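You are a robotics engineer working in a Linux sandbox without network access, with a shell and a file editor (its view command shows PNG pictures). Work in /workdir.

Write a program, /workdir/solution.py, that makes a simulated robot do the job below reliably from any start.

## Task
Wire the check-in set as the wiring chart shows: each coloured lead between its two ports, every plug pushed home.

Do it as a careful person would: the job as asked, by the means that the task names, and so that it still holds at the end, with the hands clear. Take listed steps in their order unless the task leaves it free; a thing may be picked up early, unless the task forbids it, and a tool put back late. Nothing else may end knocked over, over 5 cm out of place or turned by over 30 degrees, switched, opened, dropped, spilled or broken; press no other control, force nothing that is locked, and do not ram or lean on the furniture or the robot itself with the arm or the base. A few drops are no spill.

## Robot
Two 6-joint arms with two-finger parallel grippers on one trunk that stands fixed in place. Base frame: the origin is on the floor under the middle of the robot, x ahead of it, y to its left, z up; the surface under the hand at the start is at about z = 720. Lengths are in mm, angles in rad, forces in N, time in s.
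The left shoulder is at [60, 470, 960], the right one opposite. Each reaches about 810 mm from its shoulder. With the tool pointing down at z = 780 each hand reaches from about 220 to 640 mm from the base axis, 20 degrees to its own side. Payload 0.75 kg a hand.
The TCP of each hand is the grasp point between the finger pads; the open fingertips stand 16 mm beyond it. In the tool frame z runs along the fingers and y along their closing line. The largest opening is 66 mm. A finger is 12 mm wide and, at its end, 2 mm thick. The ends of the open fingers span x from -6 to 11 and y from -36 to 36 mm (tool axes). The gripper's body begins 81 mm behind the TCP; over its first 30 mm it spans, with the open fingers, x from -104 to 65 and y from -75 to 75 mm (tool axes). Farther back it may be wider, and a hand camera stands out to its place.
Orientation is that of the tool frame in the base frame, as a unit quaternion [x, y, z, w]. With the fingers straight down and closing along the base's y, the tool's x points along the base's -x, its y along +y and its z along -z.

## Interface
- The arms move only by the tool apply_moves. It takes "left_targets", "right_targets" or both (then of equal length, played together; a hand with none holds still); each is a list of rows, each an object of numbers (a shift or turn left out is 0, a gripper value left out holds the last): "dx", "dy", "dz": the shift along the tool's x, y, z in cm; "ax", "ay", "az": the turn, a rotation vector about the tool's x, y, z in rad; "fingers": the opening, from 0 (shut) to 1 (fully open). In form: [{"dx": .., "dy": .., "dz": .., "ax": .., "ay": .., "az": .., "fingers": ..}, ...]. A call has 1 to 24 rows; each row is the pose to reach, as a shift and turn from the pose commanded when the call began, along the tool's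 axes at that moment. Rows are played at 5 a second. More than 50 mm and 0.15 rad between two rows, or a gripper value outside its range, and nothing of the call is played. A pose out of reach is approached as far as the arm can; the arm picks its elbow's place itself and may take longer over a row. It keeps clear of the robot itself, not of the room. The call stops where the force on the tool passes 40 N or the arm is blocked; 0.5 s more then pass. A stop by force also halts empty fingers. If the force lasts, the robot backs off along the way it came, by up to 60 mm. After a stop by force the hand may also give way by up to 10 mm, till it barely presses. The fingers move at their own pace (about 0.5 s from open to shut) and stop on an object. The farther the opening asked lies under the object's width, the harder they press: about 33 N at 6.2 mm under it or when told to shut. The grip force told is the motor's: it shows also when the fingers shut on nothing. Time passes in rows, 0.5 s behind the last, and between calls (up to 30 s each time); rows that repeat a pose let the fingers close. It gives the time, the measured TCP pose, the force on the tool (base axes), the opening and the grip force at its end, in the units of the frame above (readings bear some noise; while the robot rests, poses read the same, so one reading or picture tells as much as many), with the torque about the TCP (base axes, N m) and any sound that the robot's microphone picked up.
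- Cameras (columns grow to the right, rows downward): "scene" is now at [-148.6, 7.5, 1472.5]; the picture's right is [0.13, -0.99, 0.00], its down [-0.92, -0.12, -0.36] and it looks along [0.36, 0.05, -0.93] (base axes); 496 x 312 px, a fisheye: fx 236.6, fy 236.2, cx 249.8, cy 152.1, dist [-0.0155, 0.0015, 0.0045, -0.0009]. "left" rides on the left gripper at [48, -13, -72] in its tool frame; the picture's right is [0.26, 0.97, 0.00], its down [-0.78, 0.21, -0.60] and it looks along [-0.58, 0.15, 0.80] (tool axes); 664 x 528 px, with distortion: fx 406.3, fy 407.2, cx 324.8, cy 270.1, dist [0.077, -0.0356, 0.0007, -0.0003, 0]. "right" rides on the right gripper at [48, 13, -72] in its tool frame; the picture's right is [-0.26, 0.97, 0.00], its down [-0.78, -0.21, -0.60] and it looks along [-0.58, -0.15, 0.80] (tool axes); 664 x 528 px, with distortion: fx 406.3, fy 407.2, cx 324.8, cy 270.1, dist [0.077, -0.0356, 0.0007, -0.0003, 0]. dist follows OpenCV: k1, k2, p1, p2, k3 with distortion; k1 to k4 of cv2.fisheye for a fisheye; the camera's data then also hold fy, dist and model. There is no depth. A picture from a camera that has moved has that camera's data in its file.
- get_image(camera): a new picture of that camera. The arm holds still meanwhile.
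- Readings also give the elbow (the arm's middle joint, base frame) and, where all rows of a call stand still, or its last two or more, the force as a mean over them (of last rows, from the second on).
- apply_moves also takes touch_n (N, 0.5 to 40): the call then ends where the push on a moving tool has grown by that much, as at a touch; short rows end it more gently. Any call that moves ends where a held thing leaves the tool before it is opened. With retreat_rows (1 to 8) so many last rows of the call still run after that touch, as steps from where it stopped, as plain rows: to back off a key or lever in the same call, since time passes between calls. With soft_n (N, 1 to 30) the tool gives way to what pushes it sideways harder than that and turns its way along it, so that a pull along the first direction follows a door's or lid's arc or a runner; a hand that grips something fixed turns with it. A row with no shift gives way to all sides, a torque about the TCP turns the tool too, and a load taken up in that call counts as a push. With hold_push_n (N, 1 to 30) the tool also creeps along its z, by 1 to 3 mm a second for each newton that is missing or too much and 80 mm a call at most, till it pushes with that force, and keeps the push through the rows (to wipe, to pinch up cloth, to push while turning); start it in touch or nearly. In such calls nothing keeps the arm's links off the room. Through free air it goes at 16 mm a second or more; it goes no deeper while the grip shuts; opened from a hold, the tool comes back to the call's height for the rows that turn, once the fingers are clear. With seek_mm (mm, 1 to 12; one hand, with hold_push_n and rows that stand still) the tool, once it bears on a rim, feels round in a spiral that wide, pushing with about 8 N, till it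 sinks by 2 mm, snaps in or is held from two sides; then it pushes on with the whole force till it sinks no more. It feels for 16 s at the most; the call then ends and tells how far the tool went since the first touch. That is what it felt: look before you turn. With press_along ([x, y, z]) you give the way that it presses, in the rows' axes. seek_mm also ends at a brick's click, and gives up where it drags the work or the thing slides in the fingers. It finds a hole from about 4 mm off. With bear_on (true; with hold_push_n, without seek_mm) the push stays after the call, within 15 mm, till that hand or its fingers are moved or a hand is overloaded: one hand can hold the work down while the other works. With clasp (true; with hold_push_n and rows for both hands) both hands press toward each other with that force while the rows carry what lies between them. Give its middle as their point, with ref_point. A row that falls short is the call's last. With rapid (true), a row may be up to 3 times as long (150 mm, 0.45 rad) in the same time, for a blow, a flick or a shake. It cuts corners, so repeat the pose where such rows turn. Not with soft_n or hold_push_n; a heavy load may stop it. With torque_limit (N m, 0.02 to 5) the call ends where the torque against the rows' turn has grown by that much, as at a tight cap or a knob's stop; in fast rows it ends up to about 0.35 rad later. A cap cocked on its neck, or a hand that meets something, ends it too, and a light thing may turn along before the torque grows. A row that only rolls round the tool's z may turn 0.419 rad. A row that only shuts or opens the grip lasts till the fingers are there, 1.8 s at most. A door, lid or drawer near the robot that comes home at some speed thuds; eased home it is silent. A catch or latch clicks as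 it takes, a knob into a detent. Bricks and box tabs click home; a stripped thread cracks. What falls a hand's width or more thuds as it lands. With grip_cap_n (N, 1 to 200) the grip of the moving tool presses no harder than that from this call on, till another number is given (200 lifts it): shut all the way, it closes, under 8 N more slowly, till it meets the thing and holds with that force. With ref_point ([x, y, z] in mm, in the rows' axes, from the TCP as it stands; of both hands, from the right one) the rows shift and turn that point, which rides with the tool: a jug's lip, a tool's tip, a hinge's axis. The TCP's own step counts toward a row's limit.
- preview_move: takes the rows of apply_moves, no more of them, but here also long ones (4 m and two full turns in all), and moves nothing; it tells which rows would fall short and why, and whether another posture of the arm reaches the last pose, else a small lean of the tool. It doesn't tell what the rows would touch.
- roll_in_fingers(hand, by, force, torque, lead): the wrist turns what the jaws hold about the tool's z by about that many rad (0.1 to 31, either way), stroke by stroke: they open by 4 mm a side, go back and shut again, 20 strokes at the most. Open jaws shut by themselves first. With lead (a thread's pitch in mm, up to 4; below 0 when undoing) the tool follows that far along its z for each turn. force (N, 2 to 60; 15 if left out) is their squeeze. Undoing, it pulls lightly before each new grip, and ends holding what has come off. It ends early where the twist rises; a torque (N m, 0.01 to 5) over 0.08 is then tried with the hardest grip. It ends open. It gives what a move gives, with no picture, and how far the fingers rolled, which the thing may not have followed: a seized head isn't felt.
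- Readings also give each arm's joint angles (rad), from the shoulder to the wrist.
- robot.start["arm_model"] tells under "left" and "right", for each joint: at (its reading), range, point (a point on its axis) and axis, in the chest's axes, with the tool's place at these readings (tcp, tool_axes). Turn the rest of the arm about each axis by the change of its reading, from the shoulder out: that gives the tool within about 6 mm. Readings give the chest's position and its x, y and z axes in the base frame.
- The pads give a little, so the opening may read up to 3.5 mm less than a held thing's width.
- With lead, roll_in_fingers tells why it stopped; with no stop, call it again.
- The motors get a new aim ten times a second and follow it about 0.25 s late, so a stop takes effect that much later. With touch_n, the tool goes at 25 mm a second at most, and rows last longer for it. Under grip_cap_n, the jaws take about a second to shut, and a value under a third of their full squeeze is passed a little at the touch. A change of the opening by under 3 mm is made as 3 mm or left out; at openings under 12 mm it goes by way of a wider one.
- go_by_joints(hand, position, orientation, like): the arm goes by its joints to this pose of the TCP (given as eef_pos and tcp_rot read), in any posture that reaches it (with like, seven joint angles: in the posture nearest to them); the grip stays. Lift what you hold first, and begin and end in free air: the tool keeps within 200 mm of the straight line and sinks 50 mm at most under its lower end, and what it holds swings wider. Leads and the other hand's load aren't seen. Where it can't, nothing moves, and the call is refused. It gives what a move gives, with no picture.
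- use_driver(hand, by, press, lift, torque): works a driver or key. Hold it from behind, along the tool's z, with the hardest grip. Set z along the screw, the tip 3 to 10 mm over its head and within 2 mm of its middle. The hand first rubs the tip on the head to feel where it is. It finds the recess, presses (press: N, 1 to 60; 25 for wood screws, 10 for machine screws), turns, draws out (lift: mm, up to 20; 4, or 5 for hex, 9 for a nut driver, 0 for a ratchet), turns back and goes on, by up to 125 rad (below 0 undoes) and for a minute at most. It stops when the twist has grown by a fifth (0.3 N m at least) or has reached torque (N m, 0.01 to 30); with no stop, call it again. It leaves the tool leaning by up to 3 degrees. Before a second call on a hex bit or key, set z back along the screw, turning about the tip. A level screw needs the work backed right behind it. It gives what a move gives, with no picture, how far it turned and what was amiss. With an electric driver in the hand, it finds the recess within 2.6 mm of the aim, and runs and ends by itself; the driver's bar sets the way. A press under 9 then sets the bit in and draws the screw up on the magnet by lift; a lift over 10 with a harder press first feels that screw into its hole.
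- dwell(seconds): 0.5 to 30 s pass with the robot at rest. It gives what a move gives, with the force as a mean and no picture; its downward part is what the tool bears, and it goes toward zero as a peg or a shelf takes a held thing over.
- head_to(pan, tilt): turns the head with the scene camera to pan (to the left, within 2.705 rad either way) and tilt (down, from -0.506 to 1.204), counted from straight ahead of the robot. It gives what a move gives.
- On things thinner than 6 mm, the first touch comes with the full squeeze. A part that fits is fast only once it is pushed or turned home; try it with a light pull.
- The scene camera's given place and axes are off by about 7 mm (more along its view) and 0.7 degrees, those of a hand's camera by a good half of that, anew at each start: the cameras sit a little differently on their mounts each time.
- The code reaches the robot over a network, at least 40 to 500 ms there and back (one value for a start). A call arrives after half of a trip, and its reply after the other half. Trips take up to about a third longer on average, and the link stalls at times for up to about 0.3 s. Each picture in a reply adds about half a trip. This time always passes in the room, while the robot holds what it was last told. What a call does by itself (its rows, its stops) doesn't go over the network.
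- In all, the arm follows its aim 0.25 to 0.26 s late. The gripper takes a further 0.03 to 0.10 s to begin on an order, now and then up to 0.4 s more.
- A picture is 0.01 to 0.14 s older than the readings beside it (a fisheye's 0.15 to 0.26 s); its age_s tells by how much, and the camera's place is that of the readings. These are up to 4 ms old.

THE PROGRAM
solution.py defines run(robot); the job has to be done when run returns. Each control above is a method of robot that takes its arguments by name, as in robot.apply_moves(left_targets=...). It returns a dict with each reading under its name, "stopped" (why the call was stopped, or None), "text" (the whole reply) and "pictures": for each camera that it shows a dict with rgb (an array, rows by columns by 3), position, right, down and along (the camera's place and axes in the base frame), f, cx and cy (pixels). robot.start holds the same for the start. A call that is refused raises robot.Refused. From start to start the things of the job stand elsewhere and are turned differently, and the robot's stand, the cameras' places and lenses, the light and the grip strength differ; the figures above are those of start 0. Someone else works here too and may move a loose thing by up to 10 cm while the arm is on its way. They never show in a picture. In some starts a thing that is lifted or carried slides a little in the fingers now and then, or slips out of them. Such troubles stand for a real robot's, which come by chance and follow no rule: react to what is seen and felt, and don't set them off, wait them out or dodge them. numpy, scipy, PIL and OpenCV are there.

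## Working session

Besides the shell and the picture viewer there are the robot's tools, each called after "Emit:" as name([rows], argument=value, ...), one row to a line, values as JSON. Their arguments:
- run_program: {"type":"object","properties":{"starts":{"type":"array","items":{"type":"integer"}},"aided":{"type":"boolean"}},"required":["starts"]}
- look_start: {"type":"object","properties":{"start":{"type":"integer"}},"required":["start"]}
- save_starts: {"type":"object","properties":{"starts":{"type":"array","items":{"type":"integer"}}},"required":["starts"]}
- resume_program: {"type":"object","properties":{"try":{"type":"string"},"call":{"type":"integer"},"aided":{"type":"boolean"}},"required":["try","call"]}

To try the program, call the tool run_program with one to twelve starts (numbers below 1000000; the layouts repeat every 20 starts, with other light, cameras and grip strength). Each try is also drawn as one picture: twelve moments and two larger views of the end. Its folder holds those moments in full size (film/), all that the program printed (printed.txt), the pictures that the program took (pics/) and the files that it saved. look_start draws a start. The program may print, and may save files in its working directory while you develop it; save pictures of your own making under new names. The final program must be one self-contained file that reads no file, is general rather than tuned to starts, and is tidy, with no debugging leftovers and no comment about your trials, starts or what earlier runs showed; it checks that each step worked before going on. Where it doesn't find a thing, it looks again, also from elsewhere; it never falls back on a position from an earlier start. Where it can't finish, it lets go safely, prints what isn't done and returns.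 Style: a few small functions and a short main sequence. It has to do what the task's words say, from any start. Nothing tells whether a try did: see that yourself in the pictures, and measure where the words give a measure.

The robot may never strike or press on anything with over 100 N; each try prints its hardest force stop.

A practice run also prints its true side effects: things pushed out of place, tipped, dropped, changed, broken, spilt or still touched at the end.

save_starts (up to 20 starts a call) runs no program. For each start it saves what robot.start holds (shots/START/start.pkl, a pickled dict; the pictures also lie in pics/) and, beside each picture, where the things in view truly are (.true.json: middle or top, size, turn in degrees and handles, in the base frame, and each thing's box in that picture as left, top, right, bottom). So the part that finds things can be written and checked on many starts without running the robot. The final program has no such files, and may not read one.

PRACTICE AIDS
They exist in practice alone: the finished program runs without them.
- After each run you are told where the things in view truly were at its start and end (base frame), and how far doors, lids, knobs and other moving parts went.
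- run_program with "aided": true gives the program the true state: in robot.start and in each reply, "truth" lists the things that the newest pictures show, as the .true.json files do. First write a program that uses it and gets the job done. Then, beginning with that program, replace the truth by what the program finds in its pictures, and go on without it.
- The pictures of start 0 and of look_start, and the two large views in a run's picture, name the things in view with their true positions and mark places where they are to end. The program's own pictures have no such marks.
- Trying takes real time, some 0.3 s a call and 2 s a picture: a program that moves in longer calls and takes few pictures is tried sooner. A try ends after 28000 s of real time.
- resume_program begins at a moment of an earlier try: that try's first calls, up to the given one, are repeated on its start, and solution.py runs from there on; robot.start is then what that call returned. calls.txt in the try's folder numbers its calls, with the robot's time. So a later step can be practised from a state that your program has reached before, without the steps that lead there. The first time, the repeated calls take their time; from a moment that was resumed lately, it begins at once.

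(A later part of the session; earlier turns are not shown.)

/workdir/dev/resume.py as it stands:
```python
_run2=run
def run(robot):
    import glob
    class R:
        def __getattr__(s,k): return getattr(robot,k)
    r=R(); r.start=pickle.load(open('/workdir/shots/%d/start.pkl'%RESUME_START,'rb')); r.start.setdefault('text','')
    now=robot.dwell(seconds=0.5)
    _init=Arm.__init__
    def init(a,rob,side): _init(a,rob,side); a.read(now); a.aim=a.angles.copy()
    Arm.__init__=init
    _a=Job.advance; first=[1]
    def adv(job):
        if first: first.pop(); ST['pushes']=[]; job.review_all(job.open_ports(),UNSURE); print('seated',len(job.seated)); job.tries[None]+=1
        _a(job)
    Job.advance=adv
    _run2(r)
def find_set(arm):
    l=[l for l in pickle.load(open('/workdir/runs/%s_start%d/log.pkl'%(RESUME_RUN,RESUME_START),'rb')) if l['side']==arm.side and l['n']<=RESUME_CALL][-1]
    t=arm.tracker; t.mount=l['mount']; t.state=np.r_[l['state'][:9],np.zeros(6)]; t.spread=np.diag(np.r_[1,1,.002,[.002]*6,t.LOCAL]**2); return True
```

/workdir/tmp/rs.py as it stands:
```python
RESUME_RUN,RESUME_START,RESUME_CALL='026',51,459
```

```bash
cd /workdir; cat src/h_hold.py
```

```text
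# ---------------------------------------------------------------- handling a plug

IN_HAND = np.array([1.5, 0.5, 1.0, 0.01, 0.04, 0.015])  # how far a held plug may be off its last pose
IN_PORT = (3, 0.5, 0.4, 0.02, 0.06, 0.08)  # how far a plug in a port may be off a guess
SKID = {"left": 0.7, "right": -0.2}  # mm to aim aside, as a soft arm skids away from its shoulder at a touch
ENTERING = ((3, 0), (6, 0.5), (9, 1.5), (12, 2.5), (15, 3), (18, 4))  # pushes in N, forward and down
FRONTS = np.array([(2, y, z, 4) for y in range(-370, 371, 6) for z in (8, 22, 36, 50, 64)])  # balls over the boxes' fronts
SEATING = ((12, 3), (14, 4.5), (16, 4), (19, 6), (22, 4.5), (25, 7), (29, 8), (34, 8), (40, 11))


def port_pose(port, depth=0.0):
    """A plug's pose on a port's axis; at depth 0 it is home."""
    return pose((depth, PORTS[port].y, PORT_Z))


def seated_plugs(seated):
    return [Plug(LEADS[port], PORTS[port].kind, port_pose(port), 1) for port in seated]


def seated_bodies(arm, seated):
    return [body for plug in seated_plugs(seated) for body in plug_bodies(plug.kind, inverse(arm.camera) @ plug.pose)]


def look(arm, seated, held=()):
    """Take a picture, and correct the arm's place by the ports that it shows."""
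    near, far = arm.fingers()
    view = arm.picture().without([near])
    arm.tracker.update(view.without([far, *held, *seated_bodies(arm, seated)]), arm.angles)
    return view


def look_at_table(arm, seated):
    return Table(look(arm, seated).without(arm.fingers() + seated_bodies(arm, seated)), arm.camera)


def before_port(port):
    return hand_pose((-85, PORTS[port].y, 85), 0, np.radians(20))


def look_at_port(arm, port, seated, slack):
    """The plug that sticks in a port, or None. Unless it is seen within slack of home, look from elsewhere too."""
    colour, kind, sights = LEADS[port], PORTS[port].kind, []
    for shift in ((0, 0, 0), (10, 22, 0), (10, -22, 0)):
        arm.move(pose(shift) @ before_port(port), opening=66, pace=35)
        view, plugs = look(arm, seated | {port}).without(arm.fingers()), []
        for depth, droop in ((0, 0), (-4, 0), (-4, -0.15)):
            guess = port_pose(port, depth) @ pose(turn=(0, droop, 0))
            fit = fit_plug(view, colour, kind, inverse(arm.camera) @ guess, IN_PORT, 12)
            plugs.append(Plug(colour, kind, nudged(guess, fit.step), fit.matched.mean()))
        sights += [plug for plug in distinct(plugs)[:1] if plug.quality > 0.39]
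        if sights and sights[-1].pose[0, 3] > -slack:
            return sights[-1]
    return max(sights, key=lambda plug: plug.quality, default=None)


def grasp_pose(plug, pitch, height=0.0, along=0.0, across=0.0):
    """The tool's pose with the fingertips beside a plug, or so far off that place."""
    tool = footing(plug) @ hand_pose((0, 0, 0), 0, pitch)
    spot = apply(plug.pose, (11 - plug.kind.length, 0, -plug.kind.height / 2))
    tool[:3, 3] = spot + footing(plug)[:3, :3] @ (along, across, height) - tool[:3, :3] @ FINGER[2]
    return tool


def clear(tool, opening, seated):
    """Whether the gripper's body stays above the boxes, of which the printer is the tall one,
    and the fingers, taken as a wedge, keep off their fronts and off the seated plugs."""
    face = apply(tool, [(x, y, -81) for x in np.linspace(-104, 65, 9) for y in (-75, 0, 75)])
    balls = np.concatenate([FRONTS, *map(spine, seated_plugs(seated))])
    x, y, up = (apply(inverse(tool), balls[:, :3]) * (1, 1, -1) + (0, 0, 16)).T
    gaps = np.max([-up, x - 10 - 0.19 * up, -0.6 - x - 0.14 * up, abs(y) - opening / 2 - 2 - 0.43 * up], axis=0)
    return all((face[:, 0] < -8) | (face[:, 2] > np.where(face[:, 1] > 225, 120, 90))) and all(gaps > balls[:, 3] + 2)


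class Slide:
    """Keeps a plug's tip on a line into the boxes while it goes forward. The joints keep the lag that
    they have and never turn back; the arm is so soft that a push is an aim far beyond the port."""

    def __init__(self, hold, axis):
        self.arm, self.tip, self.mouth = hold.arm, hold.tip, axis[:3, 3]
        self.turn = hold.tool_for(axis)[:3, :3]
        self.lag, self.drift = self.arm.aim - self.arm.angles, np.zeros(3)

    @property
    def place(self):
        """Where the tip is, from the line's mouth."""
        return apply(self.arm.tool, self.tip) - self.mouth

    def aim(self, depth):
        goal = pose(self.mouth + self.drift + (depth, 0, 0) - self.turn @ self.tip)
        goal[:3, :3] = self.turn
        return self.arm.tracker.angles_for(goal, self.arm.angles) + self.lag

    def advance(self, depth):
        self.drift[1:] -= 0.35 * (self.place[1:] - (SKID[self.arm.side], 0))
        self.arm.play([self.aim(depth)] * 2)

    def press(self, forward, down):
        """Push and ease off again. The fingers hold above the plug's axis, so a straight push needs
        a downward part; more of it if the plug has begun to rear up."""
        slopes = jacobian(lambda angles: apply(self.arm.tracker.tool(angles), self.tip), self.arm.angles)[1]
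        force = (forward, 0, -down) - forward * self.place * (0, 0.2, 0.1)
        rest, strain = self.aim(self.place[0] + 1), slopes.T @ force / STIFFNESS
        shares = (0.7, 1, 1, 1, 1) if forward < 20 else (1, 1, 1)
        self.arm.play([rest + share * strain for share in (*shares, 3 / forward)], rapid=True)


class Hold:
    """A plug in an arm's fingers."""

    def __init__(self, arm, plug, seated):
        self.arm, self.colour, self.kind, self.seated = arm, plug.colour, plug.kind, seated
        upright = hand_pose((0, 0, 0))
        centred = vector(upright @ inverse(arm.tool) @ plug.pose) * [1, 0, 1, 0, 1, 0]  # as the fingers set it
        self.in_tool = self.anchor = inverse(upright) @ nudged(np.eye(4), centred)
        self.tip = apply(self.in_tool, (self.kind.nose_length, 0, 0))
        self.slide = None

    @property
    def pose(self):
        return self.arm.tool @ self.in_tool

    def lean(self):
        """How far the hand leans when the plug is level."""
        return np.arctan2(self.in_tool[2, 0], -self.in_tool[0, 0])

    def tool_for(self, plug):
        """The tool's pose that puts the plug there, as far as the hand may lean."""
        excess = self.lean() - np.clip(self.lean(), 0, 0.7)
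        return plug @ pose((0, 0, 20 * abs(excess)), (0, excess, 0)) @ inverse(self.in_tool)

    def gripped(self):
        return abs(self.arm.opening + 1.1 - self.kind.width) < 1.0

    def firm(self):
        """Whether the plug lies well enough in the fingers to be pushed."""
        along, _, up = apply(inverse(self.in_tool), FINGER[2])
        return self.gripped() and 4 - self.kind.length < along < -10 and up < -2.5 and 0.18 < self.lean() < 0.7

    def check(self, slack=1.0):
        """Look where the plug and the ports are; tells whether the plug is seen in the fingers."""
        in_camera, fits = inverse(self.arm.tracker.mount) @ self.anchor, []
        view = look(self.arm, self.seated, plug_bodies(self.kind, in_camera, 30))
        for spread, reach in ((slack, 12), (4, 36)):
            fits.append(fit_plug(view, self.colour, self.kind, in_camera, IN_HAND * [spread, 1, spread, 1, spread, 1], reach))
            if fits[-1].matched.sum() > 0.62 * fits[-1].seen.sum():
                break
        fit = fits[-1] if fits[-1].matched.sum() > fits[0].matched.sum() + 4 else fits[0]
        if fit.matched.sum() <= max(8, 0.45 * fit.seen.sum()):
            return False
        self.in_tool = nudged(self.anchor, fit.step)
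        if self.moved(self.anchor):
            self.anchor = self.in_tool
        return self.gripped()

    def moved(self, since):
        """Whether the camera sees the plug elsewhere in the fingers than at an earlier pose."""
        before, now = (apply(inverse(self.arm.tracker.mount) @ matrix, body_corners(self.kind))
                       for matrix in (since, self.in_tool))
        return np.linalg.norm(unit(before) - unit(now), axis=1).max() > 0.01

    def lift_to(self, goal):
        """Lift the plug over the other leads, to a place above the goal."""
        above = pose((min(0, -50 - goal[0, 3]), 0, 80 - goal[2, 3])) @ goal
        rise = pose((min(0, -50 - self.pose[0, 3]), 0, 80 - self.pose[2, 3])) @ self.arm.tool
        self.arm.move(rise, self.tool_for(above), pace=18)
        self.check(2)

    def line_up(self, axis):
        """Bring the tip to 20 mm before a mouth, going forward at the end."""
        return all(self.arm.move(self.tool_for(axis @ pose((-back - self.kind.nose_length, 0, 0))), pace=12)
                   and self.check() and self.firm() for back in (32, 20))

    def feel_tip(self, port):
        """One camera can't tell well how far off the plug is, so touch the plate above the hole with it."""
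        axis = pose((0, 0, 4.5 + self.kind.nose_height / 2)) @ port_pose(port)
        if not self.line_up(axis):
            return False
        self.tip = apply(self.in_tool, (self.kind.nose_length, 0, 0))
        slide = Slide(self, axis)
        for depth in np.arange(-17, 4.1, 3):
            slide.advance(depth)
        slide.press(5, 0)
        if not (self.check() and self.firm()):
            return False
        ray = apply(self.in_tool, (-self.kind.length / 2, 0, 0)) - self.arm.tracker.mount[:3, 3]
        tip = apply(self.in_tool, (self.kind.nose_length, 0, 0))
        error = apply(self.arm.tool, tip)[0]
        self.tip, self.felt = tip - ray * error / (self.arm.tool[0, :3] @ ray), self.in_tool
        return self.back_off() and abs(error) < 6

    def back_off(self):
        self.arm.play([self.arm.angles + self.arm.lag[:6]] * 2)
        return self.arm.move(pose((-12, 0, 0)) @ self.arm.tool, pace=4, free=False)

    def enter(self, port):
        """Creep along the port's axis; tells whether the nose has gone into the hole."""
        if not self.line_up(port_pose(port)) or self.moved(self.felt):
            return False
        self.slide = Slide(self, port_pose(port))
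        for count, depth in enumerate(np.arange(-18, 3.1, 1.4)):
            self.slide.advance(depth)
            if count in (4, 10) and (not self.check() or self.moved(self.felt)):
                return False
        for push in ENTERING:
            self.slide.press(*push)
            if self.slide.place[0] > 2 or self.arm.snapped:
                return True
        self.back_off()
        return False

    def insert(self, port):
        """Carry the plug to a port and set its nose in."""
        self.arm.snapped = False
        self.lift_to(port_pose(port))
        return any(self.firm() and self.feel_tip(port) and self.enter(port) for _ in range(4))

    def push_home(self):
        """Push harder and harder, until the plug has snapped and goes no further, or gives way in the fingers.
        Lets go, and tells whether it snapped."""
        for forward, down in SEATING:
            before, caught = self.slide.place[0], self.arm.snapped
            self.slide.press(forward, down)
            depth, _, rise = self.slide.place
            if (caught and forward > 15 and depth < before + 0.5
                    or not self.gripped() or depth > self.kind.nose_length + 2.5 or abs(rise) > 3):
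                break
        self.arm.play([self.arm.angles + self.arm.lag[:6]] * 2)
        let_go(self.arm, self.kind)
        return self.arm.snapped

    def put_down(self, goal):
        if self.gripped():
            self.lift_to(goal)
            self.arm.move(self.tool_for(pose((0, 0, 15)) @ goal), pace=12)
            self.check()
            self.arm.move(self.tool_for(goal), pace=5, free=False)
        let_go(self.arm, self.kind)


def let_go(arm, kind):
    """Open the fingers and draw them up and back."""
    arm.grip(kind.width + 14)
    arm.move(pose((-12, 0, 25)) @ arm.tool, pose((-30, 0, 65)) @ arm.tool, pace=12)


def grasp(arm, plug, seated):
    """Shut the fingers on a plug. Gives the hold, or None."""
    hold = Hold(arm, plug, seated)
    arm.grip(0)
    if hold.gripped():
        return hold
    let_go(arm, plug.kind)
    return None


def survey(arm, plug, pitch, seated):
    """A lying plug as it is seen from close by, if need be from its sides; or None if it is gone."""
    fits = []
    arm.move(grasp_pose(plug, min(pitch, 0.2), 100, -40), opening=66)
    for lean, along, across in ((pitch, -34, 0), (0.2, -30, 30), (0.2, -30, -30)):
        tool = grasp_pose(plug, lean, 58, along, across)
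        if clear(tool, 66, seated) and arm.move(tool, opening=66):
            fits += [other for other in look_at_table(arm, seated).plugs(set(LEADS) - seated)
                     if other[:2] == plug[:2] and np.linalg.norm(middle(other) - middle(plug)) < 15]
        if any(fit.quality > 0.65 for fit in fits):
            break
    return max(fits, key=lambda fit: fit.quality, default=None)


def can_land(arm, plug, landing, pitch, seated):
    """Whether the fingers can come down there, and then open for the grasp."""
    along, across, height, opening = landing
    tools = [grasp_pose(plug, pitch, height + up, along, across) for up in (0, 15, 30, 45)]
    return (all(clear(tool, opening, seated) for tool in tools) and arm.ease(tools[0]) > -0.08
            and clear(grasp_pose(plug, pitch, height, along), plug.kind.width + 12, seated))


def choose_landing(arm, plug, others, pitch, seated):
    """The best place to come down, so that no other cord gets between the fingers; or None."""
    ranked = sorted((drawback - room(plug, others, landing), drawback, landing) for landing, drawback in landings(plug.kind))
    return next((landing for cost, drawback, landing in ranked
                 if cost < drawback and can_land(arm, plug, landing, pitch, seated)), None)


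def refit(arm, plug, seated, spread):
    """The plug as a new picture shows it, if it shows it well."""
    view = look(arm, seated)
    for off in (spread, 6) if plug.kind != CORD else ():
        fit = fit_plug(view, plug.colour, plug.kind, inverse(arm.camera) @ plug.pose,
                       (off, off, 0.7, 0.01, 0.01, 0.03 * off), 7 * off)
        if fit.matched.sum() > max(10, fit.seen.sum() / 2):
            return plug._replace(pose=nudged(plug.pose, fit.step))
    return plug


def land(arm, plug, landing, pitch, seated):
    """Bring the fingertips down to both sides of a lying plug, looking again on the way. Gives it as last seen."""
    along, across, height, opening = landing
    arm.move(grasp_pose(plug, pitch, 58, along, across), opening=opening, pace=12)
    goal = grasp_pose(plug, pitch, 19, along, across)
    arm.move(goal, pace=8)
    arm.settle(goal, 1.2, 2)
    plug = refit(arm, plug, seated, 3)
    if along or height:
        goal = grasp_pose(plug, pitch, height + 2, along)
        arm.move(grasp_pose(plug, pitch, height + 2, along, across), goal, pace=6, free=False)
        arm.grip(plug.kind.width + 13)
        arm.settle(goal, 2, 2)
        arm.move(grasp_pose(plug, pitch, 2), pace=6, free=False)
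    for hops in ((-2,), (4, -2), (4, -2)):
        arm.move(*(grasp_pose(plug, pitch, hop) for hop in hops), pace=6, free=False)
        plug = refit(arm, plug, seated, 2)
        miss = (arm.tool - grasp_pose(plug, pitch, -2))[:3, 3] @ footing(plug)[:3, :3]
        if all(abs(miss) < (2.2, 3, 3.8)):
            break
    return plug


def pick_up(arm, plug, landing, pitch, seated):
    """Take a lying plug. Gives the hold, or None."""
    plug = survey(arm, plug, pitch, seated)
    hold = plug and grasp(arm, land(arm, plug, landing, pitch, seated), seated)
    if hold:
        back = min(-5, -50 - plug.pose[0, 3])  # out from under the ports
        arm.move(pose((back * 0.8, 0, 8)) @ arm.tool, pose((back, 0, 23)) @ arm.tool, pace=8)
        hold.check()
    return hold


def drag(arm, piece, landing, pitch, shift, seated):
    """Pinch a piece of cord on the table, and draw it along."""
    arm.move(grasp_pose(piece, min(pitch, 0.2), 100, -20), grasp_pose(piece, pitch, 70), opening=66)
    look(arm, seated)
    land(arm, piece, landing, pitch, seated)
    arm.grip(0)
    if arm.opening > 0.5:
        arm.move(*(pose(share * shift) @ grasp_pose(piece, pitch, 5) for share in (0.1, 1)), pace=6, free=False)
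    let_go(arm, CORD)


def take_in_port(arm, plug, port, pitch, seated):
    """Take hold of a plug that hangs part way in its port, ready to push it. Gives the hold, or None."""
    goal = grasp_pose(plug, pitch, -3)
    behind = pose((-10, 0, 0)) @ goal
    arm.move(pose((0, 0, 25)) @ behind, opening=plug.kind.width + 14)
    look(arm, seated | {port})
    arm.move(behind, goal, pace=5)
    hold = grasp(arm, plug, seated)
    if hold:
        arm.snapped = False
        hold.check()
        hold.tip = apply(inverse(arm.tool), (plug.pose[0, 3] + plug.kind.nose_length, PORTS[port].y, PORT_Z))
        hold.slide = Slide(hold, port_pose(port))
    return hold
```

```bash
cd /workdir; cat src/g_hand.py src/e_arm.py src/d_models.py
```

```text
class Arm:
    """One arm with its camera. The joints stick: each trails its aim by a lag that depends on
    the way it last moved, so the aims are led by these lags, which are learnt on the way."""

    def __init__(self, robot, side):
        self.robot, self.side = robot, side
        self.chain = Chain(robot.start, side)
        self.snapped = self.popped = False
        self.read(robot.start)
        self.aim = self.angles.copy()
        self.lag = np.r_[np.zeros(6), STICKING]  # each joint's lag: its middle, and the part that the way adds
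        self.lag_spread = np.diag(np.r_[np.full(6, 0.01), 0.25 * STICKING] ** 2)
        self.given = inverse(self.chain.forward(self.angles)) @ camera_pose(robot.start["pictures"][side])
        self.tracker, self.agreement = Tracker(self.chain, self.given), 0.0

    def read(self, reply):
        angles = np.array(reply[f"{self.side}_joint angles"], float)[self.chain.used]
        place, slopes = jacobian(lambda a: self.chain.forward(a)[:3, 3], angles)
        self.angles = angles + np.linalg.pinv(slopes) @ (reply[f"{self.side}_eef_pos"] - place)
        self.opening = reply[f"{self.side}_width"]
        self.stopped = bool(reply.get("stopped")) or "out of reach" in reply["text"]
        self.listen(reply)

    def listen(self, reply):
        """A plug snaps as it goes home, and pops as it is pulled out."""
        sounds = " ".join(line for line in reply["text"].splitlines() if line.startswith("heard:"))
        self.snapped |= "snap" in sounds
        self.popped |= "pop" in sounds

    @property
    def tool(self):
        return self.tracker.tool(self.angles)

    @property
    def camera(self):
        return self.tool @ self.tracker.mount

    def play(self, aims, opening=None, rapid=False):
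        """Send joint aims as rows, with rows between where they lie far apart; tells whether all were played."""
        *limit, swing = np.array([42, 0.13, 0.25]) * (3 if rapid else 1)  # mm and rad of the tool, rad of a joint
        queue = [self.aim]
        for aim in aims:
            step = vector(inverse(self.chain.forward(queue[-1])) @ self.chain.forward(aim))
            count = int(max(*np.linalg.norm(step.reshape(2, 3), axis=1) / limit, abs(aim - queue[-1]).max() / swing)) + 1
            queue += list(np.linspace(queue[-1], aim, count + 1)[1:])
        for first in range(1, len(queue), 24):
            origin, rows = inverse(self.chain.forward(self.aim)), []
            for aim in queue[first:first + 24]:
                step = vector(origin @ self.chain.forward(aim)) * [0.1, 0.1, 0.1, 1, 1, 1]
                rows.append(dict(zip(("dx", "dy", "dz", "ax", "ay", "az"), step.tolist())))
                if opening is not None:
                    rows[-1]["fingers"] = min(1.0, opening / 66)
            self.read(self.robot.apply_moves(**{f"{self.side}_targets": rows}, rapid=rapid))
            self.aim = aim
            if self.stopped:
                self.aim = self.angles.copy()
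                self.lag_spread[:6, :6] += 0.008 ** 2 * np.eye(6)
                return False
        self.aim = self.chain.solve(self.chain.forward(self.aim), self.angles)
        return True

    def lead(self, path):
        """Aims that draw the joints along a path of angles, and the way each joint moves last."""
        aims, aim, at, way = [], self.aim, self.angles, np.zeros(6)
        middle, half = self.lag[:6], self.lag[6:]
        for angles in path:
            moves = abs(angles - at) > 0.0008
            way = np.where(moves, np.sign(angles - at), way)
            at = np.where(moves, angles, at)
            aim = np.where(moves, at + middle + way * half, np.clip(aim, at + middle - half, at + middle + half))
            aims.append(aim)
        return aims, way

    def learn_lag(self, before, way):
        way = way * (abs(self.angles - before) > 0.001)
        travel = np.linalg.norm(self.angles - before)
        self.lag_spread += np.diag(np.r_[np.full(6, 0.0003 + 0.008 * travel), (0.01 + 0.1 * travel) * STICKING] ** 2)
        slopes = jacobian(lambda a: self.chain.forward(a)[:3, 3], self.angles)[1]
        jitter = 0.004 * np.r_[-np.linalg.solve(slopes[:, :3], slopes[:, 3:]), np.eye(3)]  # turns about the TCP
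        noise = np.diag(np.where(way, 0.001, 0.7 * STICKING) ** 2) + jitter @ jitter.T
        model = np.c_[np.eye(6), np.diag(way)]
        gain = self.lag_spread @ model.T @ inverse(model @ self.lag_spread @ model.T + noise)
        self.lag += gain @ (self.aim - self.angles - model @ self.lag)
        self.lag[6:] = np.clip(self.lag[6:], 0.4 * STICKING, 1.8 * STICKING)
        self.lag_spread -= gain @ model @ self.lag_spread

    def path(self, goals, pace):
        """Joint angles along straight lines through the goals."""
        path, tool = [self.angles], self.tool
        for goal in goals:
            step = vector(inverse(tool) @ goal)
            count = int(max(np.linalg.norm(step[:3]) / pace, np.linalg.norm(step[3:]) / 0.08)) + 1
            for k in range(count):
                path.append(self.tracker.angles_for(nudged(tool, step * (k + 1) / count), path[-1]))
            tool = goal
        return path[1:]

    def move(self, *goals, opening=None, pace=25, free=True):
        before = self.angles
        path = self.path(goals, pace)
        if not self.reaches(goals[-1], path[-1]):
            return False
        aims, way = self.lead(path)
        done = self.play(aims + aims[-1:], opening)
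        if done and free and abs(self.aim - self.angles).max() < 0.06:
            self.learn_lag(before, way)
        return done

    def settle(self, goal, within, rounds):
        """Correct the tool's place until the readings are at the goal."""
        for _ in range(rounds):
            if np.linalg.norm(self.tool[:3, 3] - goal[:3, 3]) < within or not self.move(goal):
                break

    def reaches(self, tool, angles):
        low, high = self.chain.limits.T
        return all((low < angles) & (angles < high)) and abs(vector(inverse(tool) @ self.tracker.tool(angles))).max() < 0.5

    def ease(self, tool):
        """How far, in rad, the joints keep from the shoulder's limit and from singular postures at a pose."""
        angles = self.tracker.angles_for(tool, self.chain.zero)
        if not self.reaches(tool, angles):
            return -1.0
        return min(self.chain.limits[1, 1] - 0.03 - angles[1], angles[2] - 0.42, 1.9 - abs(angles[3]), angles[4] - 0.16)

    def go(self, position, pitch=0.0, **options):
        """Move to a place in the base frame."""
        return self.move(inverse(self.tracker.base(self.tracker.state)) @ hand_pose(position, 0, pitch), **options)

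    def park(self):
        self.go((340, 380 if self.side == "left" else -380, 1000), opening=66, pace=40)

    def grip(self, opening):
        return any(self.play([self.aim] * 4, opening) for _ in range(3))

    def picture(self):
        reply = self.robot.get_image(camera=self.side)
        self.listen(reply)
        return View(reply["pictures"][self.side])

    def fingers(self):
        return finger_bodies(self.tracker.mount, self.opening)

    def calibrate(self):
        """Find the camera's true pose on the tool from the outline of the open fingers; keeps the best so far."""
        view = self.picture()
        field, edges = view.rgb.max(axis=2), finger_edges(self.opening)
        prior = np.diag(np.r_[4, 4, 7, [0.004] * 3] ** 2)

        def place(step):
            return inverse(nudged(self.given, step))

        for start in np.outer(range(-21, 22, 6), np.eye(6)[2]):
            shift = best_shift(view, field, apply(place(start), edges), 60, 6)
            start = start + step_for_shift(view, lambda step: place(start + step), edges[:, 0], shift, np.diag([99, 99, 0, 0, 0, 0]))
            fit = fit_edges(view, field, place, lambda _: edges, prior, (12, 8, 4, 2), 4, start)
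            if fit.matched.mean() > self.agreement:
                self.tracker.mount, self.agreement = nudged(self.given, fit.step), fit.matched.mean()


# ---------------------------------------------------------------- the arms

class Chain:
    """The joints of one arm, in the base frame, as its readings tell them."""

    def __init__(self, start, side):
        model = start["arm_model"][side]
        self.used = [k for k, (low, high) in enumerate(model["range"]) if high > low]
        self.zero, self.axes, self.points, self.limits = (
            np.array(model[key], float)[self.used] for key in ("at", "axis", "point", "range"))
        self.chest = pose(start["chest position"], Rotation.from_matrix(np.array(start["chest axes"]).T).as_rotvec())
        self.tool = pose(model["tcp"], Rotation.from_matrix(np.array(model["tool_axes"]).T).as_rotvec())

    def forward(self, angles):
        matrix = self.chest
        for axis, point, turn in zip(self.axes, self.points, angles - self.zero):
            joint = pose(turn=unit(axis) * turn)
            joint[:3, 3] = point - joint[:3, :3] @ point
            matrix = matrix @ joint
        return matrix @ self.tool

    def solve(self, target, angles):
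        scale = np.r_[1, 1, 1, 200, 200, 200]
        for _ in range(30):
            miss, slopes = jacobian(lambda a: vector(inverse(target) @ self.forward(a)) * scale, angles)
            if np.linalg.norm(miss) < 0.01:
                break
            step = np.linalg.solve(slopes.T @ slopes + np.eye(6), slopes.T @ miss)
            angles = angles - step / max(1, abs(step).max() / 0.3)
        return angles


def camera_pose(picture):
    axes = np.array([picture["right"], picture["down"], picture["along"]]).T
    return pose(picture["position"], Rotation.from_matrix(axes).as_rotvec())


class Tracker:
    """Where an arm's tool truly is in the set's frame. A Kalman filter, fed by pictures of the
    ports, holds the set's place (x, y, turn), six joint offsets and six local leftovers."""

    LOCAL = np.r_[[1.5] * 3, [0.005] * 3]

    def __init__(self, chain, mount):
        self.chain, self.mount = chain, mount
        self.state = np.r_[500.0, -70.0, np.zeros(13)]
        self.spread = np.diag(np.r_[60, 70, 0.04, 0.015, 0.008, 0.008, 0.04, 0.04, 0.04, self.LOCAL] ** 2)
        self.last = None

    def base(self, state):
        return pose((state[0], state[1], TABLE_Z), (0, 0, state[2]))

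    def tool(self, angles, state=None):
        state = self.state if state is None else state
        return nudged(inverse(self.base(state)) @ self.chain.forward(angles + state[3:9]), state[9:])

    def angles_for(self, tool, angles):
        target = self.base(self.state) @ tool @ inverse(pose(self.state[9:12], self.state[12:]))
        return self.chain.solve(target, angles + self.state[3:9]) - self.state[3:9]

    def expect(self, angles):
        """The camera's expected pose, its slopes by the state, and its spread."""
        if self.last is not None:
            keep = np.r_[np.ones(9), np.full(6, 0.96 * np.exp(-np.linalg.norm(angles - self.last) / 0.5))]
            self.state = self.state * keep
            self.spread = self.spread * np.outer(keep, keep) + np.diag(
                np.r_[np.full(9, 1e-8), (1 - keep[9:] ** 2) * self.LOCAL ** 2])
        self.last = angles
        camera = self.tool(angles) @ self.mount
        slopes = jacobian(lambda s: vector(inverse(camera) @ self.tool(angles, s) @ self.mount), self.state)[1]
        return camera, slopes, slopes @ self.spread @ slopes.T

    def update(self, view, angles):
        """Correct the state by the ports in view; tells how many edge samples agreed."""
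        camera, slopes, prior = self.expect(angles)
        edges = set_edges(camera[1, 3])
        near = apply(inverse(camera), edges[:, 0])
        edges = edges[(near[:, 2] > 40) & (near[:, 2] < 420) & (sample(view.clear, view.project(near), 0) > 0)]
        if len(edges) < 10:
            return 0
        field = view.rgb[..., :2].mean(axis=2)

        def place(step):
            return inverse(nudged(camera, step))

        sway = jacobian(lambda x: view.project(apply(place(x), edges[:, 0])).mean(axis=0), np.zeros(6))[1]
        reach = np.clip(3.5 * np.trace(sway @ prior @ sway.T) ** 0.5, 9, 36)
        shift = best_shift(view, field, apply(inverse(camera), edges), reach, 12)
        start = step_for_shift(view, place, edges[:, 0], shift, prior)
        fit = fit_edges(view, field, place, lambda _: edges, prior, (6, 4, 2), 6, start)
        if fit.matched.sum() < max(10, 0.45 * fit.seen.sum()):
            return 0
        gain = self.spread @ slopes.T @ inverse(prior)
        self.state = self.state + gain @ fit.step
        self.spread = self.spread - gain @ (prior - fit.spread) @ gain.T
        return fit.matched.sum()

    def acquire(self, view, angles):
        """Find the set anew: try each plate in view as each port, and keep the best reading."""
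        camera, slopes, prior = self.expect(angles)
        field = view.rgb.min(axis=2)

        def place(step):
            return inverse(nudged(camera, step))

        tries = []
        for corners in find_bezels(view):
            for port in PORTS.values():
                plate = np.array([(0, port.y + a * BEZEL[0] / 2, PORT_Z + b * BEZEL[1] / 2)
                                  for a in (1, -1) for b in (1, -1)])
                expected = view.project(apply(inverse(camera), plate))
                order = (unit(expected - expected.mean(axis=0)) @ unit(corners - corners.mean(axis=0)).T).argmax(axis=1)
                step = np.zeros(6)
                for _ in range(5):
                    miss, rate = jacobian(lambda x: (view.project(apply(place(x), plate)) - corners[order]).ravel(), step)
                    step = prior @ rate.T @ np.linalg.solve(rate @ prior @ rate.T + np.eye(8), rate @ step - miss)
                    step /= max(1, (step @ np.linalg.solve(prior, step)) ** 0.5 / 6)
                if step @ np.linalg.solve(prior, step) < 25:
                    fit = fit_edges(view, field, place, lambda _: PORT_EDGES, prior, (8, 8, 6, 4, 2), 6, step)
                    tries.append((2 * fit.matched.sum() - fit.seen.sum(), fit.step))
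        tries.sort(key=lambda entry: -entry[0])
        if not tries or tries[0][0] < 50:
            return False
        score, step = tries[0]
        if any(other > 0.8 * score for other, moved in tries if np.linalg.norm(moved[:3] - step[:3]) > 25):
            return False
        goal, origin = nudged(camera, step), self.state
        for _ in range(4):
            miss, rate = jacobian(lambda s: vector(inverse(goal) @ self.tool(angles, s) @ self.mount), self.state)
            self.state = origin + self.spread @ rate.T @ np.linalg.solve(
                rate @ self.spread @ rate.T, rate @ (self.state - origin) - miss)
        return self.update(view, angles) > 0


# ---------------------------------------------------------------- the fingers and the ports

FINGER = np.array([[-4.1, 0, -9], [-0.6, 0, 16], [10, 0, 16], [14.7, 11.5, -9]])  # outline, tool frame


def finger_points(points, opening, side):
    return (points + [0, opening / 2, 0]) * [1, side, 1]


def finger_edges(opening):
    outlines = finger_points(FINGER, opening, 1), finger_points(FINGER, opening, -1)[::-1]
    return np.concatenate([stroke(line[k + 1], line[k], count) for line in outlines
                           for k, count in enumerate((14, 8, 14))])


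def finger_bodies(mount, opening):
    """Corners of both fingers in the camera's frame, first the one on the camera's side."""
    body = np.r_[FINGER[1:], [[-38, 11, -59], [-38, 150, -59], [-12, 62, -48], [22, 32, -48]]]
    near = np.sign(mount[1, 3])
    return [apply(inverse(mount), finger_points(body, opening, side)) for side in (near, -near)]


def frame_edges(y, width, height, bright_inside):
    corners = [(0, y + a * width / 2, PORT_Z + b * height / 2) for a, b in ((1, 1), (-1, 1), (-1, -1), (1, -1))]
    corners = corners if bright_inside else corners[::-1]
    return np.concatenate([stroke(a, b, int(2 + np.linalg.norm(np.subtract(a, b)) / 4), 0.2)
                           for a, b in zip(corners, corners[1:] + corners[:1])])


def port_edges(name):
    port = PORTS[name]
    kind = port.kind
    if kind == DC:
        angle = np.linspace(0, 2 * np.pi, 12, endpoint=False)[:, None] + [0, 0.02]
        radius = (kind.nose_width + HOLE_PLAY) / 2
        hole = np.stack([0 * angle, port.y + radius * np.sin(angle), PORT_Z + radius * np.cos(angle)], axis=-1)
    else:
        hole = frame_edges(port.y, kind.nose_width + HOLE_PLAY, kind.nose_height + HOLE_PLAY, False)
    if name == "KEY WRITER":
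        return hole
    return np.concatenate([hole, frame_edges(port.y, *BEZEL, True)])


PORT_EDGES = np.concatenate([port_edges(name) for name in PORTS])


def set_edges(camera_y):
    """Edge samples of the ports, and of those sides of the black boxes that stand out from the camera's place."""
    sides = [stroke(*[(2.7, y, 14.5), (2.7, y, top)][::-way], int(top / 2) - 5, 0)
             for y, way, top in BOX_SIDES if way * (y - camera_y) > 0]
    return np.concatenate([PORT_EDGES, *sides])


def find_bezels(view):
    """Corners of the white four-sided plates with a dark hole in their middle."""
    white = cv2.GaussianBlur(view.rgb.min(axis=2), (0, 0), 0.7)
    plates = []
    for level in range(50, 240, 15):
        outlines, links = cv2.findContours((white > level).astype(np.uint8), cv2.RETR_CCOMP, cv2.CHAIN_APPROX_NONE)
        for hole, link in zip(outlines, links[0] if outlines else []):
            rim = outlines[link[3]]
            area = cv2.contourArea(rim) if link[3] >= 0 and len(hole) > 8 else 0
            if area < 300 or not 0.02 < cv2.contourArea(hole) / area < 0.3:
                continue
            hull = cv2.convexHull(rim)
            corners = cv2.approxPolyDP(hull, 0.04 * cv2.arcLength(hull, True), True)[:, 0]
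            middle = hole[:, 0].mean(axis=0)
            if (len(corners) == 4 and area > 0.93 * cv2.contourArea(hull) and cv2.contourArea(corners) > 0.85 * area
                    and np.linalg.norm(middle - corners.mean(axis=0)) < 0.1 * area ** 0.5
                    and all(np.linalg.norm(middle - other.mean(axis=0)) > 6 for other in plates)):
                plates.append(corners.astype(float))
    return plates
```

```bash
cd /workdir; cat dev/log.py dev/build.py; free -m; nproc; ls runs | tail -15
```

```text
import faulthandler, resource, pickle, traceback, time as _time
np.set_printoptions(suppress=True,precision=1,linewidth=200)
LOG=[]; CALLS=[]; TXT=open('log.txt','w'); ST=dict(k=-1,n=0,truth=None,t=0)
NAMES={USB_C:'C',USB_A:'A',LAN:'LAN',DC:'DC'}
def say(*a): print(f"[{ST['n']}]",*a,file=TXT,flush=True)
def deg(M):
    v=vector(M); return np.r_[v[:3],np.degrees(v[3:])]
class Spy:
    def __init__(s,r): s.r=r; s.start=r.start
    def __getattr__(s,k):
        f=getattr(s.r,k)
        if k=='Refused': return f
        def g(**kw):
            faulthandler.cancel_dump_traceback_later(); out=f(**kw); faulthandler.dump_traceback_later(45,repeat=True,file=TXT); ST['n']+=1; ST['k']+=k=='get_image'; ST['t']=out.get('time_s',ST['t'])
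            ST['force']=[out.get(s+'_contact_force') for s in ('left','right')]
            if out.get('truth'): ST['truth']=out['truth']
            ex=[l for l in out['text'].split('\n') if not l.startswith(('left_','right_','chest','head','time','left joints','right joints','stops so far'))] if k!='get_image' or out['text']!='taken' else []
            if ex: say('   REPLY',' | '.join(ex)[:330])
            return out
        return g
def wrap(owner,name,after):
    f=owner[name] if isinstance(owner,dict) else getattr(owner,name)
    def g(*a,**k):
        n=ST['n']; r=f(*a,**k); after(r,n,*a,**k); return r
    if isinstance(owner,dict): owner[name]=g
    else: setattr(owner,name,g)
G=globals()
def a_play(r,n,arm,aims,opening=None,**o):
    CALLS.append(dict(n=ST['n'],side=arm.side,aims=np.array(aims),q=arm.angles.copy(),lag=arm.lag.copy(),force=ST.get("force"),tool=arm.tool,stopped=arm.stopped))
wrap(Arm,'play',a_play)
def a_update(r,n,tr,view,angles): ST['m']=r
wrap(Tracker,'update',a_update)
def a_look(r,n,arm,seated,held=()):
    LOG.append(dict(n=ST['n'],k=ST['k'],side=arm.side,tool=arm.tool,mount=arm.tracker.mount,opening=arm.opening,seated=set(seated),truth=ST['truth'],m=ST['m'],angles=arm.angles,aim=arm.aim,force=ST.get("force"),state=arm.tracker.state,fits=[]))
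wrap(G,'look',a_look)
def a_fit(r,n,view,colour,kind,c,spread,reach):
    ST['fit']=(int(r.matched.sum()),int(r.seen.sum()))
    if spread is not LYING: LOG[-1]['fits'].append((colour,tuple(kind),nudged(c,r.step),ST['fit']))
wrap(G,'fit_plug',a_fit)
def a_check(r,n,h,slack=1):
    arm=h.arm; v=deg(h.pose@pose((h.kind.nose_length,0,0))); p=min(PORTS.values(),key=lambda p:abs(p.y-v[1])); v[1]-=p.y; v[2]-=PORT_Z
    LOG[-1]['held']=h.in_tool
    say('  nose',v,'in',deg(hand_pose((0,0,0),0,ST['pitch'])@h.in_tool),ST['fit'],len(LOG[-1]['fits']),'m',ST['m'],r,h.firm(),'w',arm.opening,truth_x(h))
wrap(Hold,'check',a_check)
def truth_x(h):
    T=[t for t in ST['truth'] or [] if t['name']==h.colour+' plug']
    if not T: return ''
    b=h.arm.tracker.base(h.arm.tracker.state); o=np.array([481 if b[0,3]<506 else 531,-50 if b[1,3]>-75 else -100,720])
    c=apply(h.pose,[(h.kind.nose_length-h.kind.length-10)/2,0,0]); t=min(T,key=lambda t:np.linalg.norm(t['centre']-o-c))
    return f"truth {t['centre']-o} est {c} tilt {t['tilt']}"
def a_feel(r,n,h,port):
    d=h.arm.tool[:3,:3]@(h.tip-apply(h.in_tool,(h.kind.nose_length,0,0))); say('FELT',port,r,d); ST['pushes'].append(f"f{d[0]:.1f}" if r else 'nofeel')
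wrap(Hold,'feel_tip',a_feel)
def a_enter(r,n,h,port):
    say('ENTER',port,r); ST['pushes'].append(f"in@{ST.get('F')}" if r else f"NOIN@{ST.get('F')}")
wrap(Hold,'enter',a_enter)
def a_push(r,n,h):
    e=ST['e']; say('PUSHED',h.arm.snapped); ST['pushes'].append(f"{'ok' if h.arm.snapped else 'NO'}@{ST.get('F0') if h.arm.snapped else ''}-{ST.get('F')}{'s'*sum(bool(c['stopped']) for c in CALLS if c['n']>n)}/{e[0]-h.kind.nose_length:.1f},{e[2]:.1f}")
wrap(Hold,'push_home',a_push)
def a_adv(r,n,s,depth):
    e=s.place; ST['F']=0; CALLS[-1].update(e=e,depth=depth,drift=s.drift.copy())
    if depth>-5: say('   creep',round(depth,1),e,s.drift[1:])
wrap(Slide,'advance',a_adv)
def a_press(r,n,s,force,down):
    e=ST['e']=s.place; ST['F']=force; ST['F0']=ST['F0'] if s.arm.snapped and ST.get('sn') else force; ST['sn']=s.arm.snapped; CALLS[-1].update(e=e,F=force,down=down,drift=s.drift.copy(),mouth=s.mouth); say('   press',force,down,e,np.degrees(Rotation.from_matrix(s.arm.tool[:3,:3]@s.turn.T).as_rotvec()),s.arm.opening)
wrap(Slide,'press',a_press)
def a_meas(r,n,arm,port,seated,slack):
    v=deg(inverse(port_pose(port))@r.pose) if r else None; say('MEASURE',port,v,r and round(r.quality,2)); ST['pushes'].append((f"x{v[0]:.1f}" if r else 'xNONE')+'+'*((ST['n']-n-1)//2))
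wrap(G,'look_at_port',a_meas)
wrap(G,'take_in_port',lambda r,n,*a:(say('RETAKE',r is not None),ST['pushes'].append('retake' if r else 'noretake')))
wrap(Hold,'put_down',lambda r,n,h,spot: (say('PUT',deg(spot)[[0,1,5]]),ST['pushes'].append('put')))
def a_search(r,n,job):
    say('OVER',dict(job.over)); say('SEARCH from',n,[(p.colour[0]+NAMES[p.kind],deg(p.pose)[[0,1,5]].round().astype(int).tolist(),round(float(p.quality),2)) for p in job.plugs])
    if len(job.pairs())<len(job.open_ports()): ST['pushes'].append(f'missing{len(job.open_ports())-len(job.pairs())}')
wrap(Job,'search',a_search)
def a_others(r,n,job,plug): ST['others']=r; LOG[-1].update(others=r,plug=tuple(plug[:1])+(tuple(plug.kind),plug.pose))
wrap(Job,'others',a_others)
def a_draw(r,n,job,plug,port,others):
    ST['what']=f"[{n}] DRAW {plug.colour[0]}{NAMES[plug.kind]} {deg(plug.pose)[[0,1,5]].round().astype(int).tolist()}"; say(ST['what'])
wrap(Job,'draw_out',a_draw)
wrap(G,'drag',lambda r,n,arm,piece,ld,pitch,shift,seated: ST['pushes'].append(f"drag {arm.side[0]}{pitch} {deg(piece.pose)[[0,1,5]].round().astype(int).tolist()} by {shift[:2]} L({ld[1]},{ld[2]:.0f},{ld[3]:.0f})r{room(piece,ST['others'],ld):.0f} w{ST.get('w')}"))
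def a_grip(r,n,arm,opening):
    if opening==0: ST['w']=arm.opening
wrap(Arm,'grip',a_grip)
wrap(G,'refit',lambda r,n,arm,plug,seated,spread: say('  refit',ST['fit'],deg(inverse(plug.pose)@r.pose),'tips',apply(inverse(footing(r))@arm.tool,FINGER[2])))
def a_rev(r,n,job,ports,slack):
    if ports is LEADS or ports is job.seated: print('review' if ports is LEADS else 'POPPED',*ST['pushes'][ST['shown']:],flush=True); ST['shown']=len(ST['pushes'])
wrap(Job,'review_all',a_rev)
_pick=pick_up
def pick_up(arm,plug,ld,pitch,seated):
    LOG[-1].update(landing=tuple(ld)); rm=room(plug,ST['others'],ld); say('LAND',ld,rm)
    if ld[:3]!=(0,0,0) or rm<ROOMY: ST['pushes'].append(f"L({ld[0]:.0f},{ld[1]},{ld[2]:.0f},{ld[3]:.0f})r{rm:.0f}")
    ST['pitch']=pitch; ST['what']=f"[{ST['n']}] {arm.side[0]}{np.degrees(pitch):.0f} {plug.colour[0]}{NAMES[plug.kind]} {deg(plug.pose)[[0,1,5]].round().astype(int).tolist()}"
    say('PICK',ST['what']); r=_pick(arm,plug,ld,pitch,seated); say('PICKED',r is not None,arm.opening,ST['fit'])
    if r is None: ST['pushes'].append('nopick')
    return r
_adv=Job.advance
def advance(job):
    ST['pushes']=[]; ST['what']='-'; s=set(job.seated); _adv(job); ST['shown']=len(ST['pushes']); print(ST['what'],*ST['pushes'],*(job.seated-s)); say('DONE',ST['what'],*ST['pushes'],*(job.seated-s))
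Job.advance=advance
wrap(Arm,'calibrate',lambda r,n,arm: say('CAL',arm.side,round(arm.agreement,2),deg(inverse(arm.given)@arm.tracker.mount)))
wrap(Tracker,'acquire',lambda r,n,tr,v,a: say('ACQ',r,tr.state[:3]))
_run=run
def run(robot):
    try: _run(Spy(robot))
    except Exception: traceback.print_exc(file=TXT); print(traceback.format_exc()[-600:])
    finally:
        print('calls',ST['n'],'t',ST['t'],'cpu',round(_time.process_time()),'MB',resource.getrusage(0).ru_maxrss//1024); faulthandler.cancel_dump_traceback_later(); pickle.dump(LOG,open('log.pkl','wb')); pickle.dump(CALLS,open('calls.pkl','wb')); TXT.close()
import sys,glob
s=''.join(open(f).read() for f in sorted(glob.glob('/workdir/src/*.py')))
for t in sys.argv[1:]: s+='\n\n'+open(t).read()
open('/workdir/solution.py','w').write(s); print(len(s.splitlines()),'lines')
               total        used        free      shared  buff/cache   available
Mem:            3984         360        3646          13         203        3624
Swap:              0           0           0
2
026_start51
027_start51
028_start51
029_start52
029_start53
029_start54
029_start55
029_start56
029_start57
029_start58
029_start59
029_start60
029_start61
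029_start62
029_start63
```

```bash
cd /workdir; cat runs/029_start53/printed.txt; grep -n "PICK\|POWER" runs/029_start53/log.txt | head -40
```

```text
[50] l30 oC [-8, 32, -29] f0.0 in@9 ok@14-16/1.0,-0.3 x0.7 KEY WRITER
[129] r30 oA [-97, -89, -45] f0.9 in@6 ok@19-25ss/1.7,-1.1 x0.1 USB 2
[212] r16 rDC [-31, -338, 32] f1.2 in@6 NO@-40sssssss/-0.1,-0.9 x-1.4 POWER
[299] r25 rDC [-100, -228, 6] f1.8 in@6 ok@14-16s/0.9,-0.4 x-0.0 DC IN
[374] l30 gC [-66, 250, -3] f-0.8 in@12 ok@12-16/0.8,-1.0 x-0.5 PRINTER
[454] l30 gA [-74, 117, -8] put
[486] l30 gA [-44, 88, -14] f0.5 in@6 ok@16-19s/1.1,-1.2 x-0.9 USB 1
[557] r30 bLAN [-31, -26, 2] f1.8 in@3 ok@14-19s/1.9,-1.3 x-0.1 LAN 2
[625] DRAW bLAN [-39, -161, -172]
[629] r35 bLAN [-13, -158, 7] f1.1 in@3 ok@14-16s/0.9,-1.2 x-0.1 DOOR LOCKS
review x-2.2 x-0.0 x-0.3 x0.1 x0.3 x-0.5 x-0.4 x-1.1
All leads are plugged in.
calls 711 t 1322.7 cpu 98 MB 385
120:[50] PICK [50] l30 oC [-8, 32, -29]
124:[63] PICKED True 12.9 (30, 35)
158:[129] PICK [129] r30 oA [-97, -89, -45]
162:[141] PICKED True 15.9 (37, 39)
200:[212] PICK [212] r16 rDC [-31, -338, 32]
206:[229] PICKED True 12.0 (40, 42)
215:[247] FELT POWER True [ 1.2 -0.5 -1.5]
228:[271] ENTER POWER True
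246:[285] MEASURE POWER [-1.4 -0.  -0.1 -0.4  0.5  2.1] 0.72
247:[285] DONE [212] r16 rDC [-31, -338, 32] f1.2 in@6 NO@-40sssssss/-0.1,-0.9 x-1.4 POWER
251:[299] PICK [299] r25 rDC [-100, -228, 6]
255:[311] PICKED True 11.7 (30, 38)
289:[374] PICK [374] l30 gC [-66, 250, -3]
294:[390] PICKED True 12.9 (31, 39)
329:[454] PICK [454] l30 gA [-74, 117, -8]
333:[465] PICKED True 15.9 (32, 38)
342:[486] PICK [486] l30 gA [-44, 88, -14]
346:[497] PICKED True 15.9 (28, 40)
381:[557] PICK [557] r30 bLAN [-31, -26, 2]
385:[571] PICKED True 14.7 (36, 38)
423:[629] PICK [629] r35 bLAN [-13, -158, 7]
427:[644] PICKED True 14.7 (37, 38)
457:[695] MEASURE POWER [-2.2  0.1  0.  -1.  -1.3 -0.3] 0.71
```

```bash
cd /workdir; sed -n 200,250p runs/029_start53/log.txt | cut -c1-330; cat dev/ed.py; cat dev/res.sh
```

```text
[212] PICK [212] r16 rDC [-31, -338, 32]
[220]   refit (54, 56) [-0.6  0.4  0.4  0.2 -0.   0.1] tips [-15.3   4.   20.8]
[222]   refit (52, 53) [-0.4 -0.1  0.2  0.3  0.   0.2] tips [-12.2   3.7   0.8]
[224]   refit (50, 53) [-0.5  0.2  0.2  0.1 -0.  -0.1] tips [-12.2   4.2   0.9]
[226]   refit (51, 53) [ 0.3  0.3 -0.   0.3  0.  -0.3] tips [-11.5   3.4   0.5]
[229]   nose [-46.3 -21.7 -11.1   1.2  -0.1  34.4] in [  5.9  -0.1 -12.9  -0.1   0.8   1. ] (40, 42) 1 m 0 True True w 12.0 
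[229] PICKED True 12.0 (40, 42)
[231]   nose [-39.2   0.3  43.8   0.1  -0.5   0.2] in [  5.7  -0.  -12.8  -0.1   1.2   1.1] (40, 42) 1 m 23 True True w 12.0 
[233]   nose [-31.3   1.5   7.3   0.2  -0.6   0.2] in [  5.8  -0.1 -12.8  -0.1   0.8   1.1] (41, 42) 1 m 0 True True w 12.0 
[235]   nose [-21.7   0.4   7.5   0.7   0.4  -0.3] in [  5.8  -0.  -12.8  -0.1   1.    1. ] (40, 42) 1 m 13 True True w 12.0 
[241]    creep -2.0 [-2.   0.9 -0.7] [-0.9  0.3]
[242]    creep 1.0 [-1.8  0.8 -1.2] [-1.3  0.6]
[243]    creep 4.0 [-1.8  0.8 -2.3] [-1.7  1. ]
[244]    press 5 0 [-1.7  0.5 -2.1] [-0.9  0.8  0. ] 11.7
[245]   nose [-1.2  0.5  4.5 -0.6  1.  -0.4] in [  5.7  -0.2 -13.    0.1   1.3   0.5] (40, 42) 1 m 13 True True w 11.7 
[247] FELT POWER True [ 1.2 -0.5 -1.5]
[249]   nose [-33.5   1.1  -0.2  -0.2  -0.2   0.4] in [  5.9  -0.1 -12.9  -0.    0.8   0.7] (38, 42) 1 m 0 True True w 11.7 
[251]   nose [-20.5   4.6   0.    0.2   0.2  -0.1] in [  5.8  -0.1 -12.9  -0.1   1.    0.5] (42, 42) 1 m 11 True True w 11.7 
[257]   nose [-13.5  -0.2   2.8  -0.2   0.4   0. ] in [  5.7  -0.1 -12.9  -0.1   1.2   0.5] (40, 42) 1 m 0 True True w 11.7 
[263]    creep -4.0 [-4.2 -0.4  0. ] [-0.7  0.6]
[264]   nose [-5.4 -0.5  1.5  0.1  0.4 -0.2] in [  5.7  -0.2 -12.9   0.1   1.1   0.3] (41, 42) 1 m 0 True True w 11.7 
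[265]    creep -2.6 [-2.5 -0.3 -0.5] [-0.5  0.6]
[266]    creep -1.2 [-1.4 -0.2  0.5] [-0.5  0.8]
[267]    creep 0.2 [ 0.2 -0.4 -0.1] [-0.5  0.6]
[268]    creep 1.6 [ 0.6 -0.3 -1. ] [-0.4  0.7]
[269]    creep 3.0 [ 0.6 -0.3 -1. ] [-0.4  1. ]
[270]    press 3 0 [ 1.1  1.8 -0.6] [-0.1  0.5 -0. ] 11.7
[271]    press 6 0.5 [ 2.7  2.  -1.1] [-0.2  0.3 -0.2] 11.7
[271] ENTER POWER True
[272]    press 12 3 [ 5.7  1.8 -1.1] [-0.   0.4 -0.3] 11.7
[273]    press 14 4.5 [ 7.9  1.8 -1.1] [-0.4  0.4  0.2] 11.7
[274]    REPLY stopped in row 4 (right hand): the force on the tool passed its limit at 40 N (the readings are from after the stop); the commanded pose is now the measured one
[274]    press 16 4 [ 7.7  2.5 -1.2] [-0.2  0.8  0.6] 11.7
[275]    REPLY stopped in row 4 (right hand): the force on the tool passed its limit at 40 N (the readings are from after the stop); the commanded pose is now the measured one
[275]    press 19 6 [ 7.8  2.1 -1.1] [-1.2  0.5  0.2] 11.7
[276]    REPLY stopped in row 3 (right hand): the force on the tool passed its limit at 41 N (the readings are from after the stop); the commanded pose is now the measured one
[276]    press 22 4.5 [ 7.8  2.2 -1.1] [-1.4  0.5  0.3] 11.7
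[277]    REPLY stopped in row 3 (right hand): the force on the tool passed its limit at 41 N (the readings are from after the stop); the commanded pose is now the measured one
[277]    press 25 7 [ 7.8  2.1 -1.1] [-1.6  0.5  0.4] 11.7
[278]    REPLY stopped in row 3 (right hand): the force on the tool passed its limit at 40 N (the readings are from after the stop); the commanded pose is now the measured one
[278]    press 29 8 [ 7.9  2.  -1. ] [-1.8  0.5  0.7] 11.7
[279]    REPLY stopped in row 3 (right hand): the force on the tool passed its limit at 50 N (the readings are from after the stop); the commanded pose is now the measured one
[279]    press 34 8 [ 7.9  2.  -0.9] [-2.1  0.4  0.8] 11.7
[280]    REPLY stopped in row 3 (right hand): the force on the tool passed its limit at 40 N (the readings are from after the stop); the commanded pose is now the measured one
[280]    press 40 11 [ 7.9  2.2 -0.9] [-2.2  0.5  0.8] 11.7
[283] PUSHED False
[285] MEASURE POWER [-1.4 -0.  -0.1 -0.4  0.5  2.1] 0.72
[285] DONE [212] r16 rDC [-31, -338, 32] f1.2 in@6 NO@-40sssssss/-0.1,-0.9 x-1.4 POWER
[298] OVER {('orange', 'blue'): 3}
[298] SEARCH from 285 [('rDC', [-100, -228, 6], 0.98), ('gC', [-66, 250, -3], 0.68), ('bLAN', [-31, -26, 2], 1.0), ('bLAN', [-14, -158, 8], 0.95), ('gA', [-74, 118, -3], 0.67)]
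[299] LAND Landing(along=0, across=0, height=0, opening=28.9) 5.0
def sub(f,a,b):
    f='/workdir/'+f; s=open(f).read(); assert s.count(a)>=1,(f,a); open(f,'w').write(s.replace(a,b))
def cut(f,a,b,new):
    f='/workdir/'+f; s=open(f).read(); i=s.index(a); j=s.index(b,i) if b else len(s); open(f,'w').write(s[:i]+new+s[j:])
echo "RESUME_RUN,RESUME_START,RESUME_CALL='$1',$2,$3" > /workdir/tmp/rs.py; cd /workdir; python3 dev/build.py dev/log.py tmp/rs.py dev/resume.py
```

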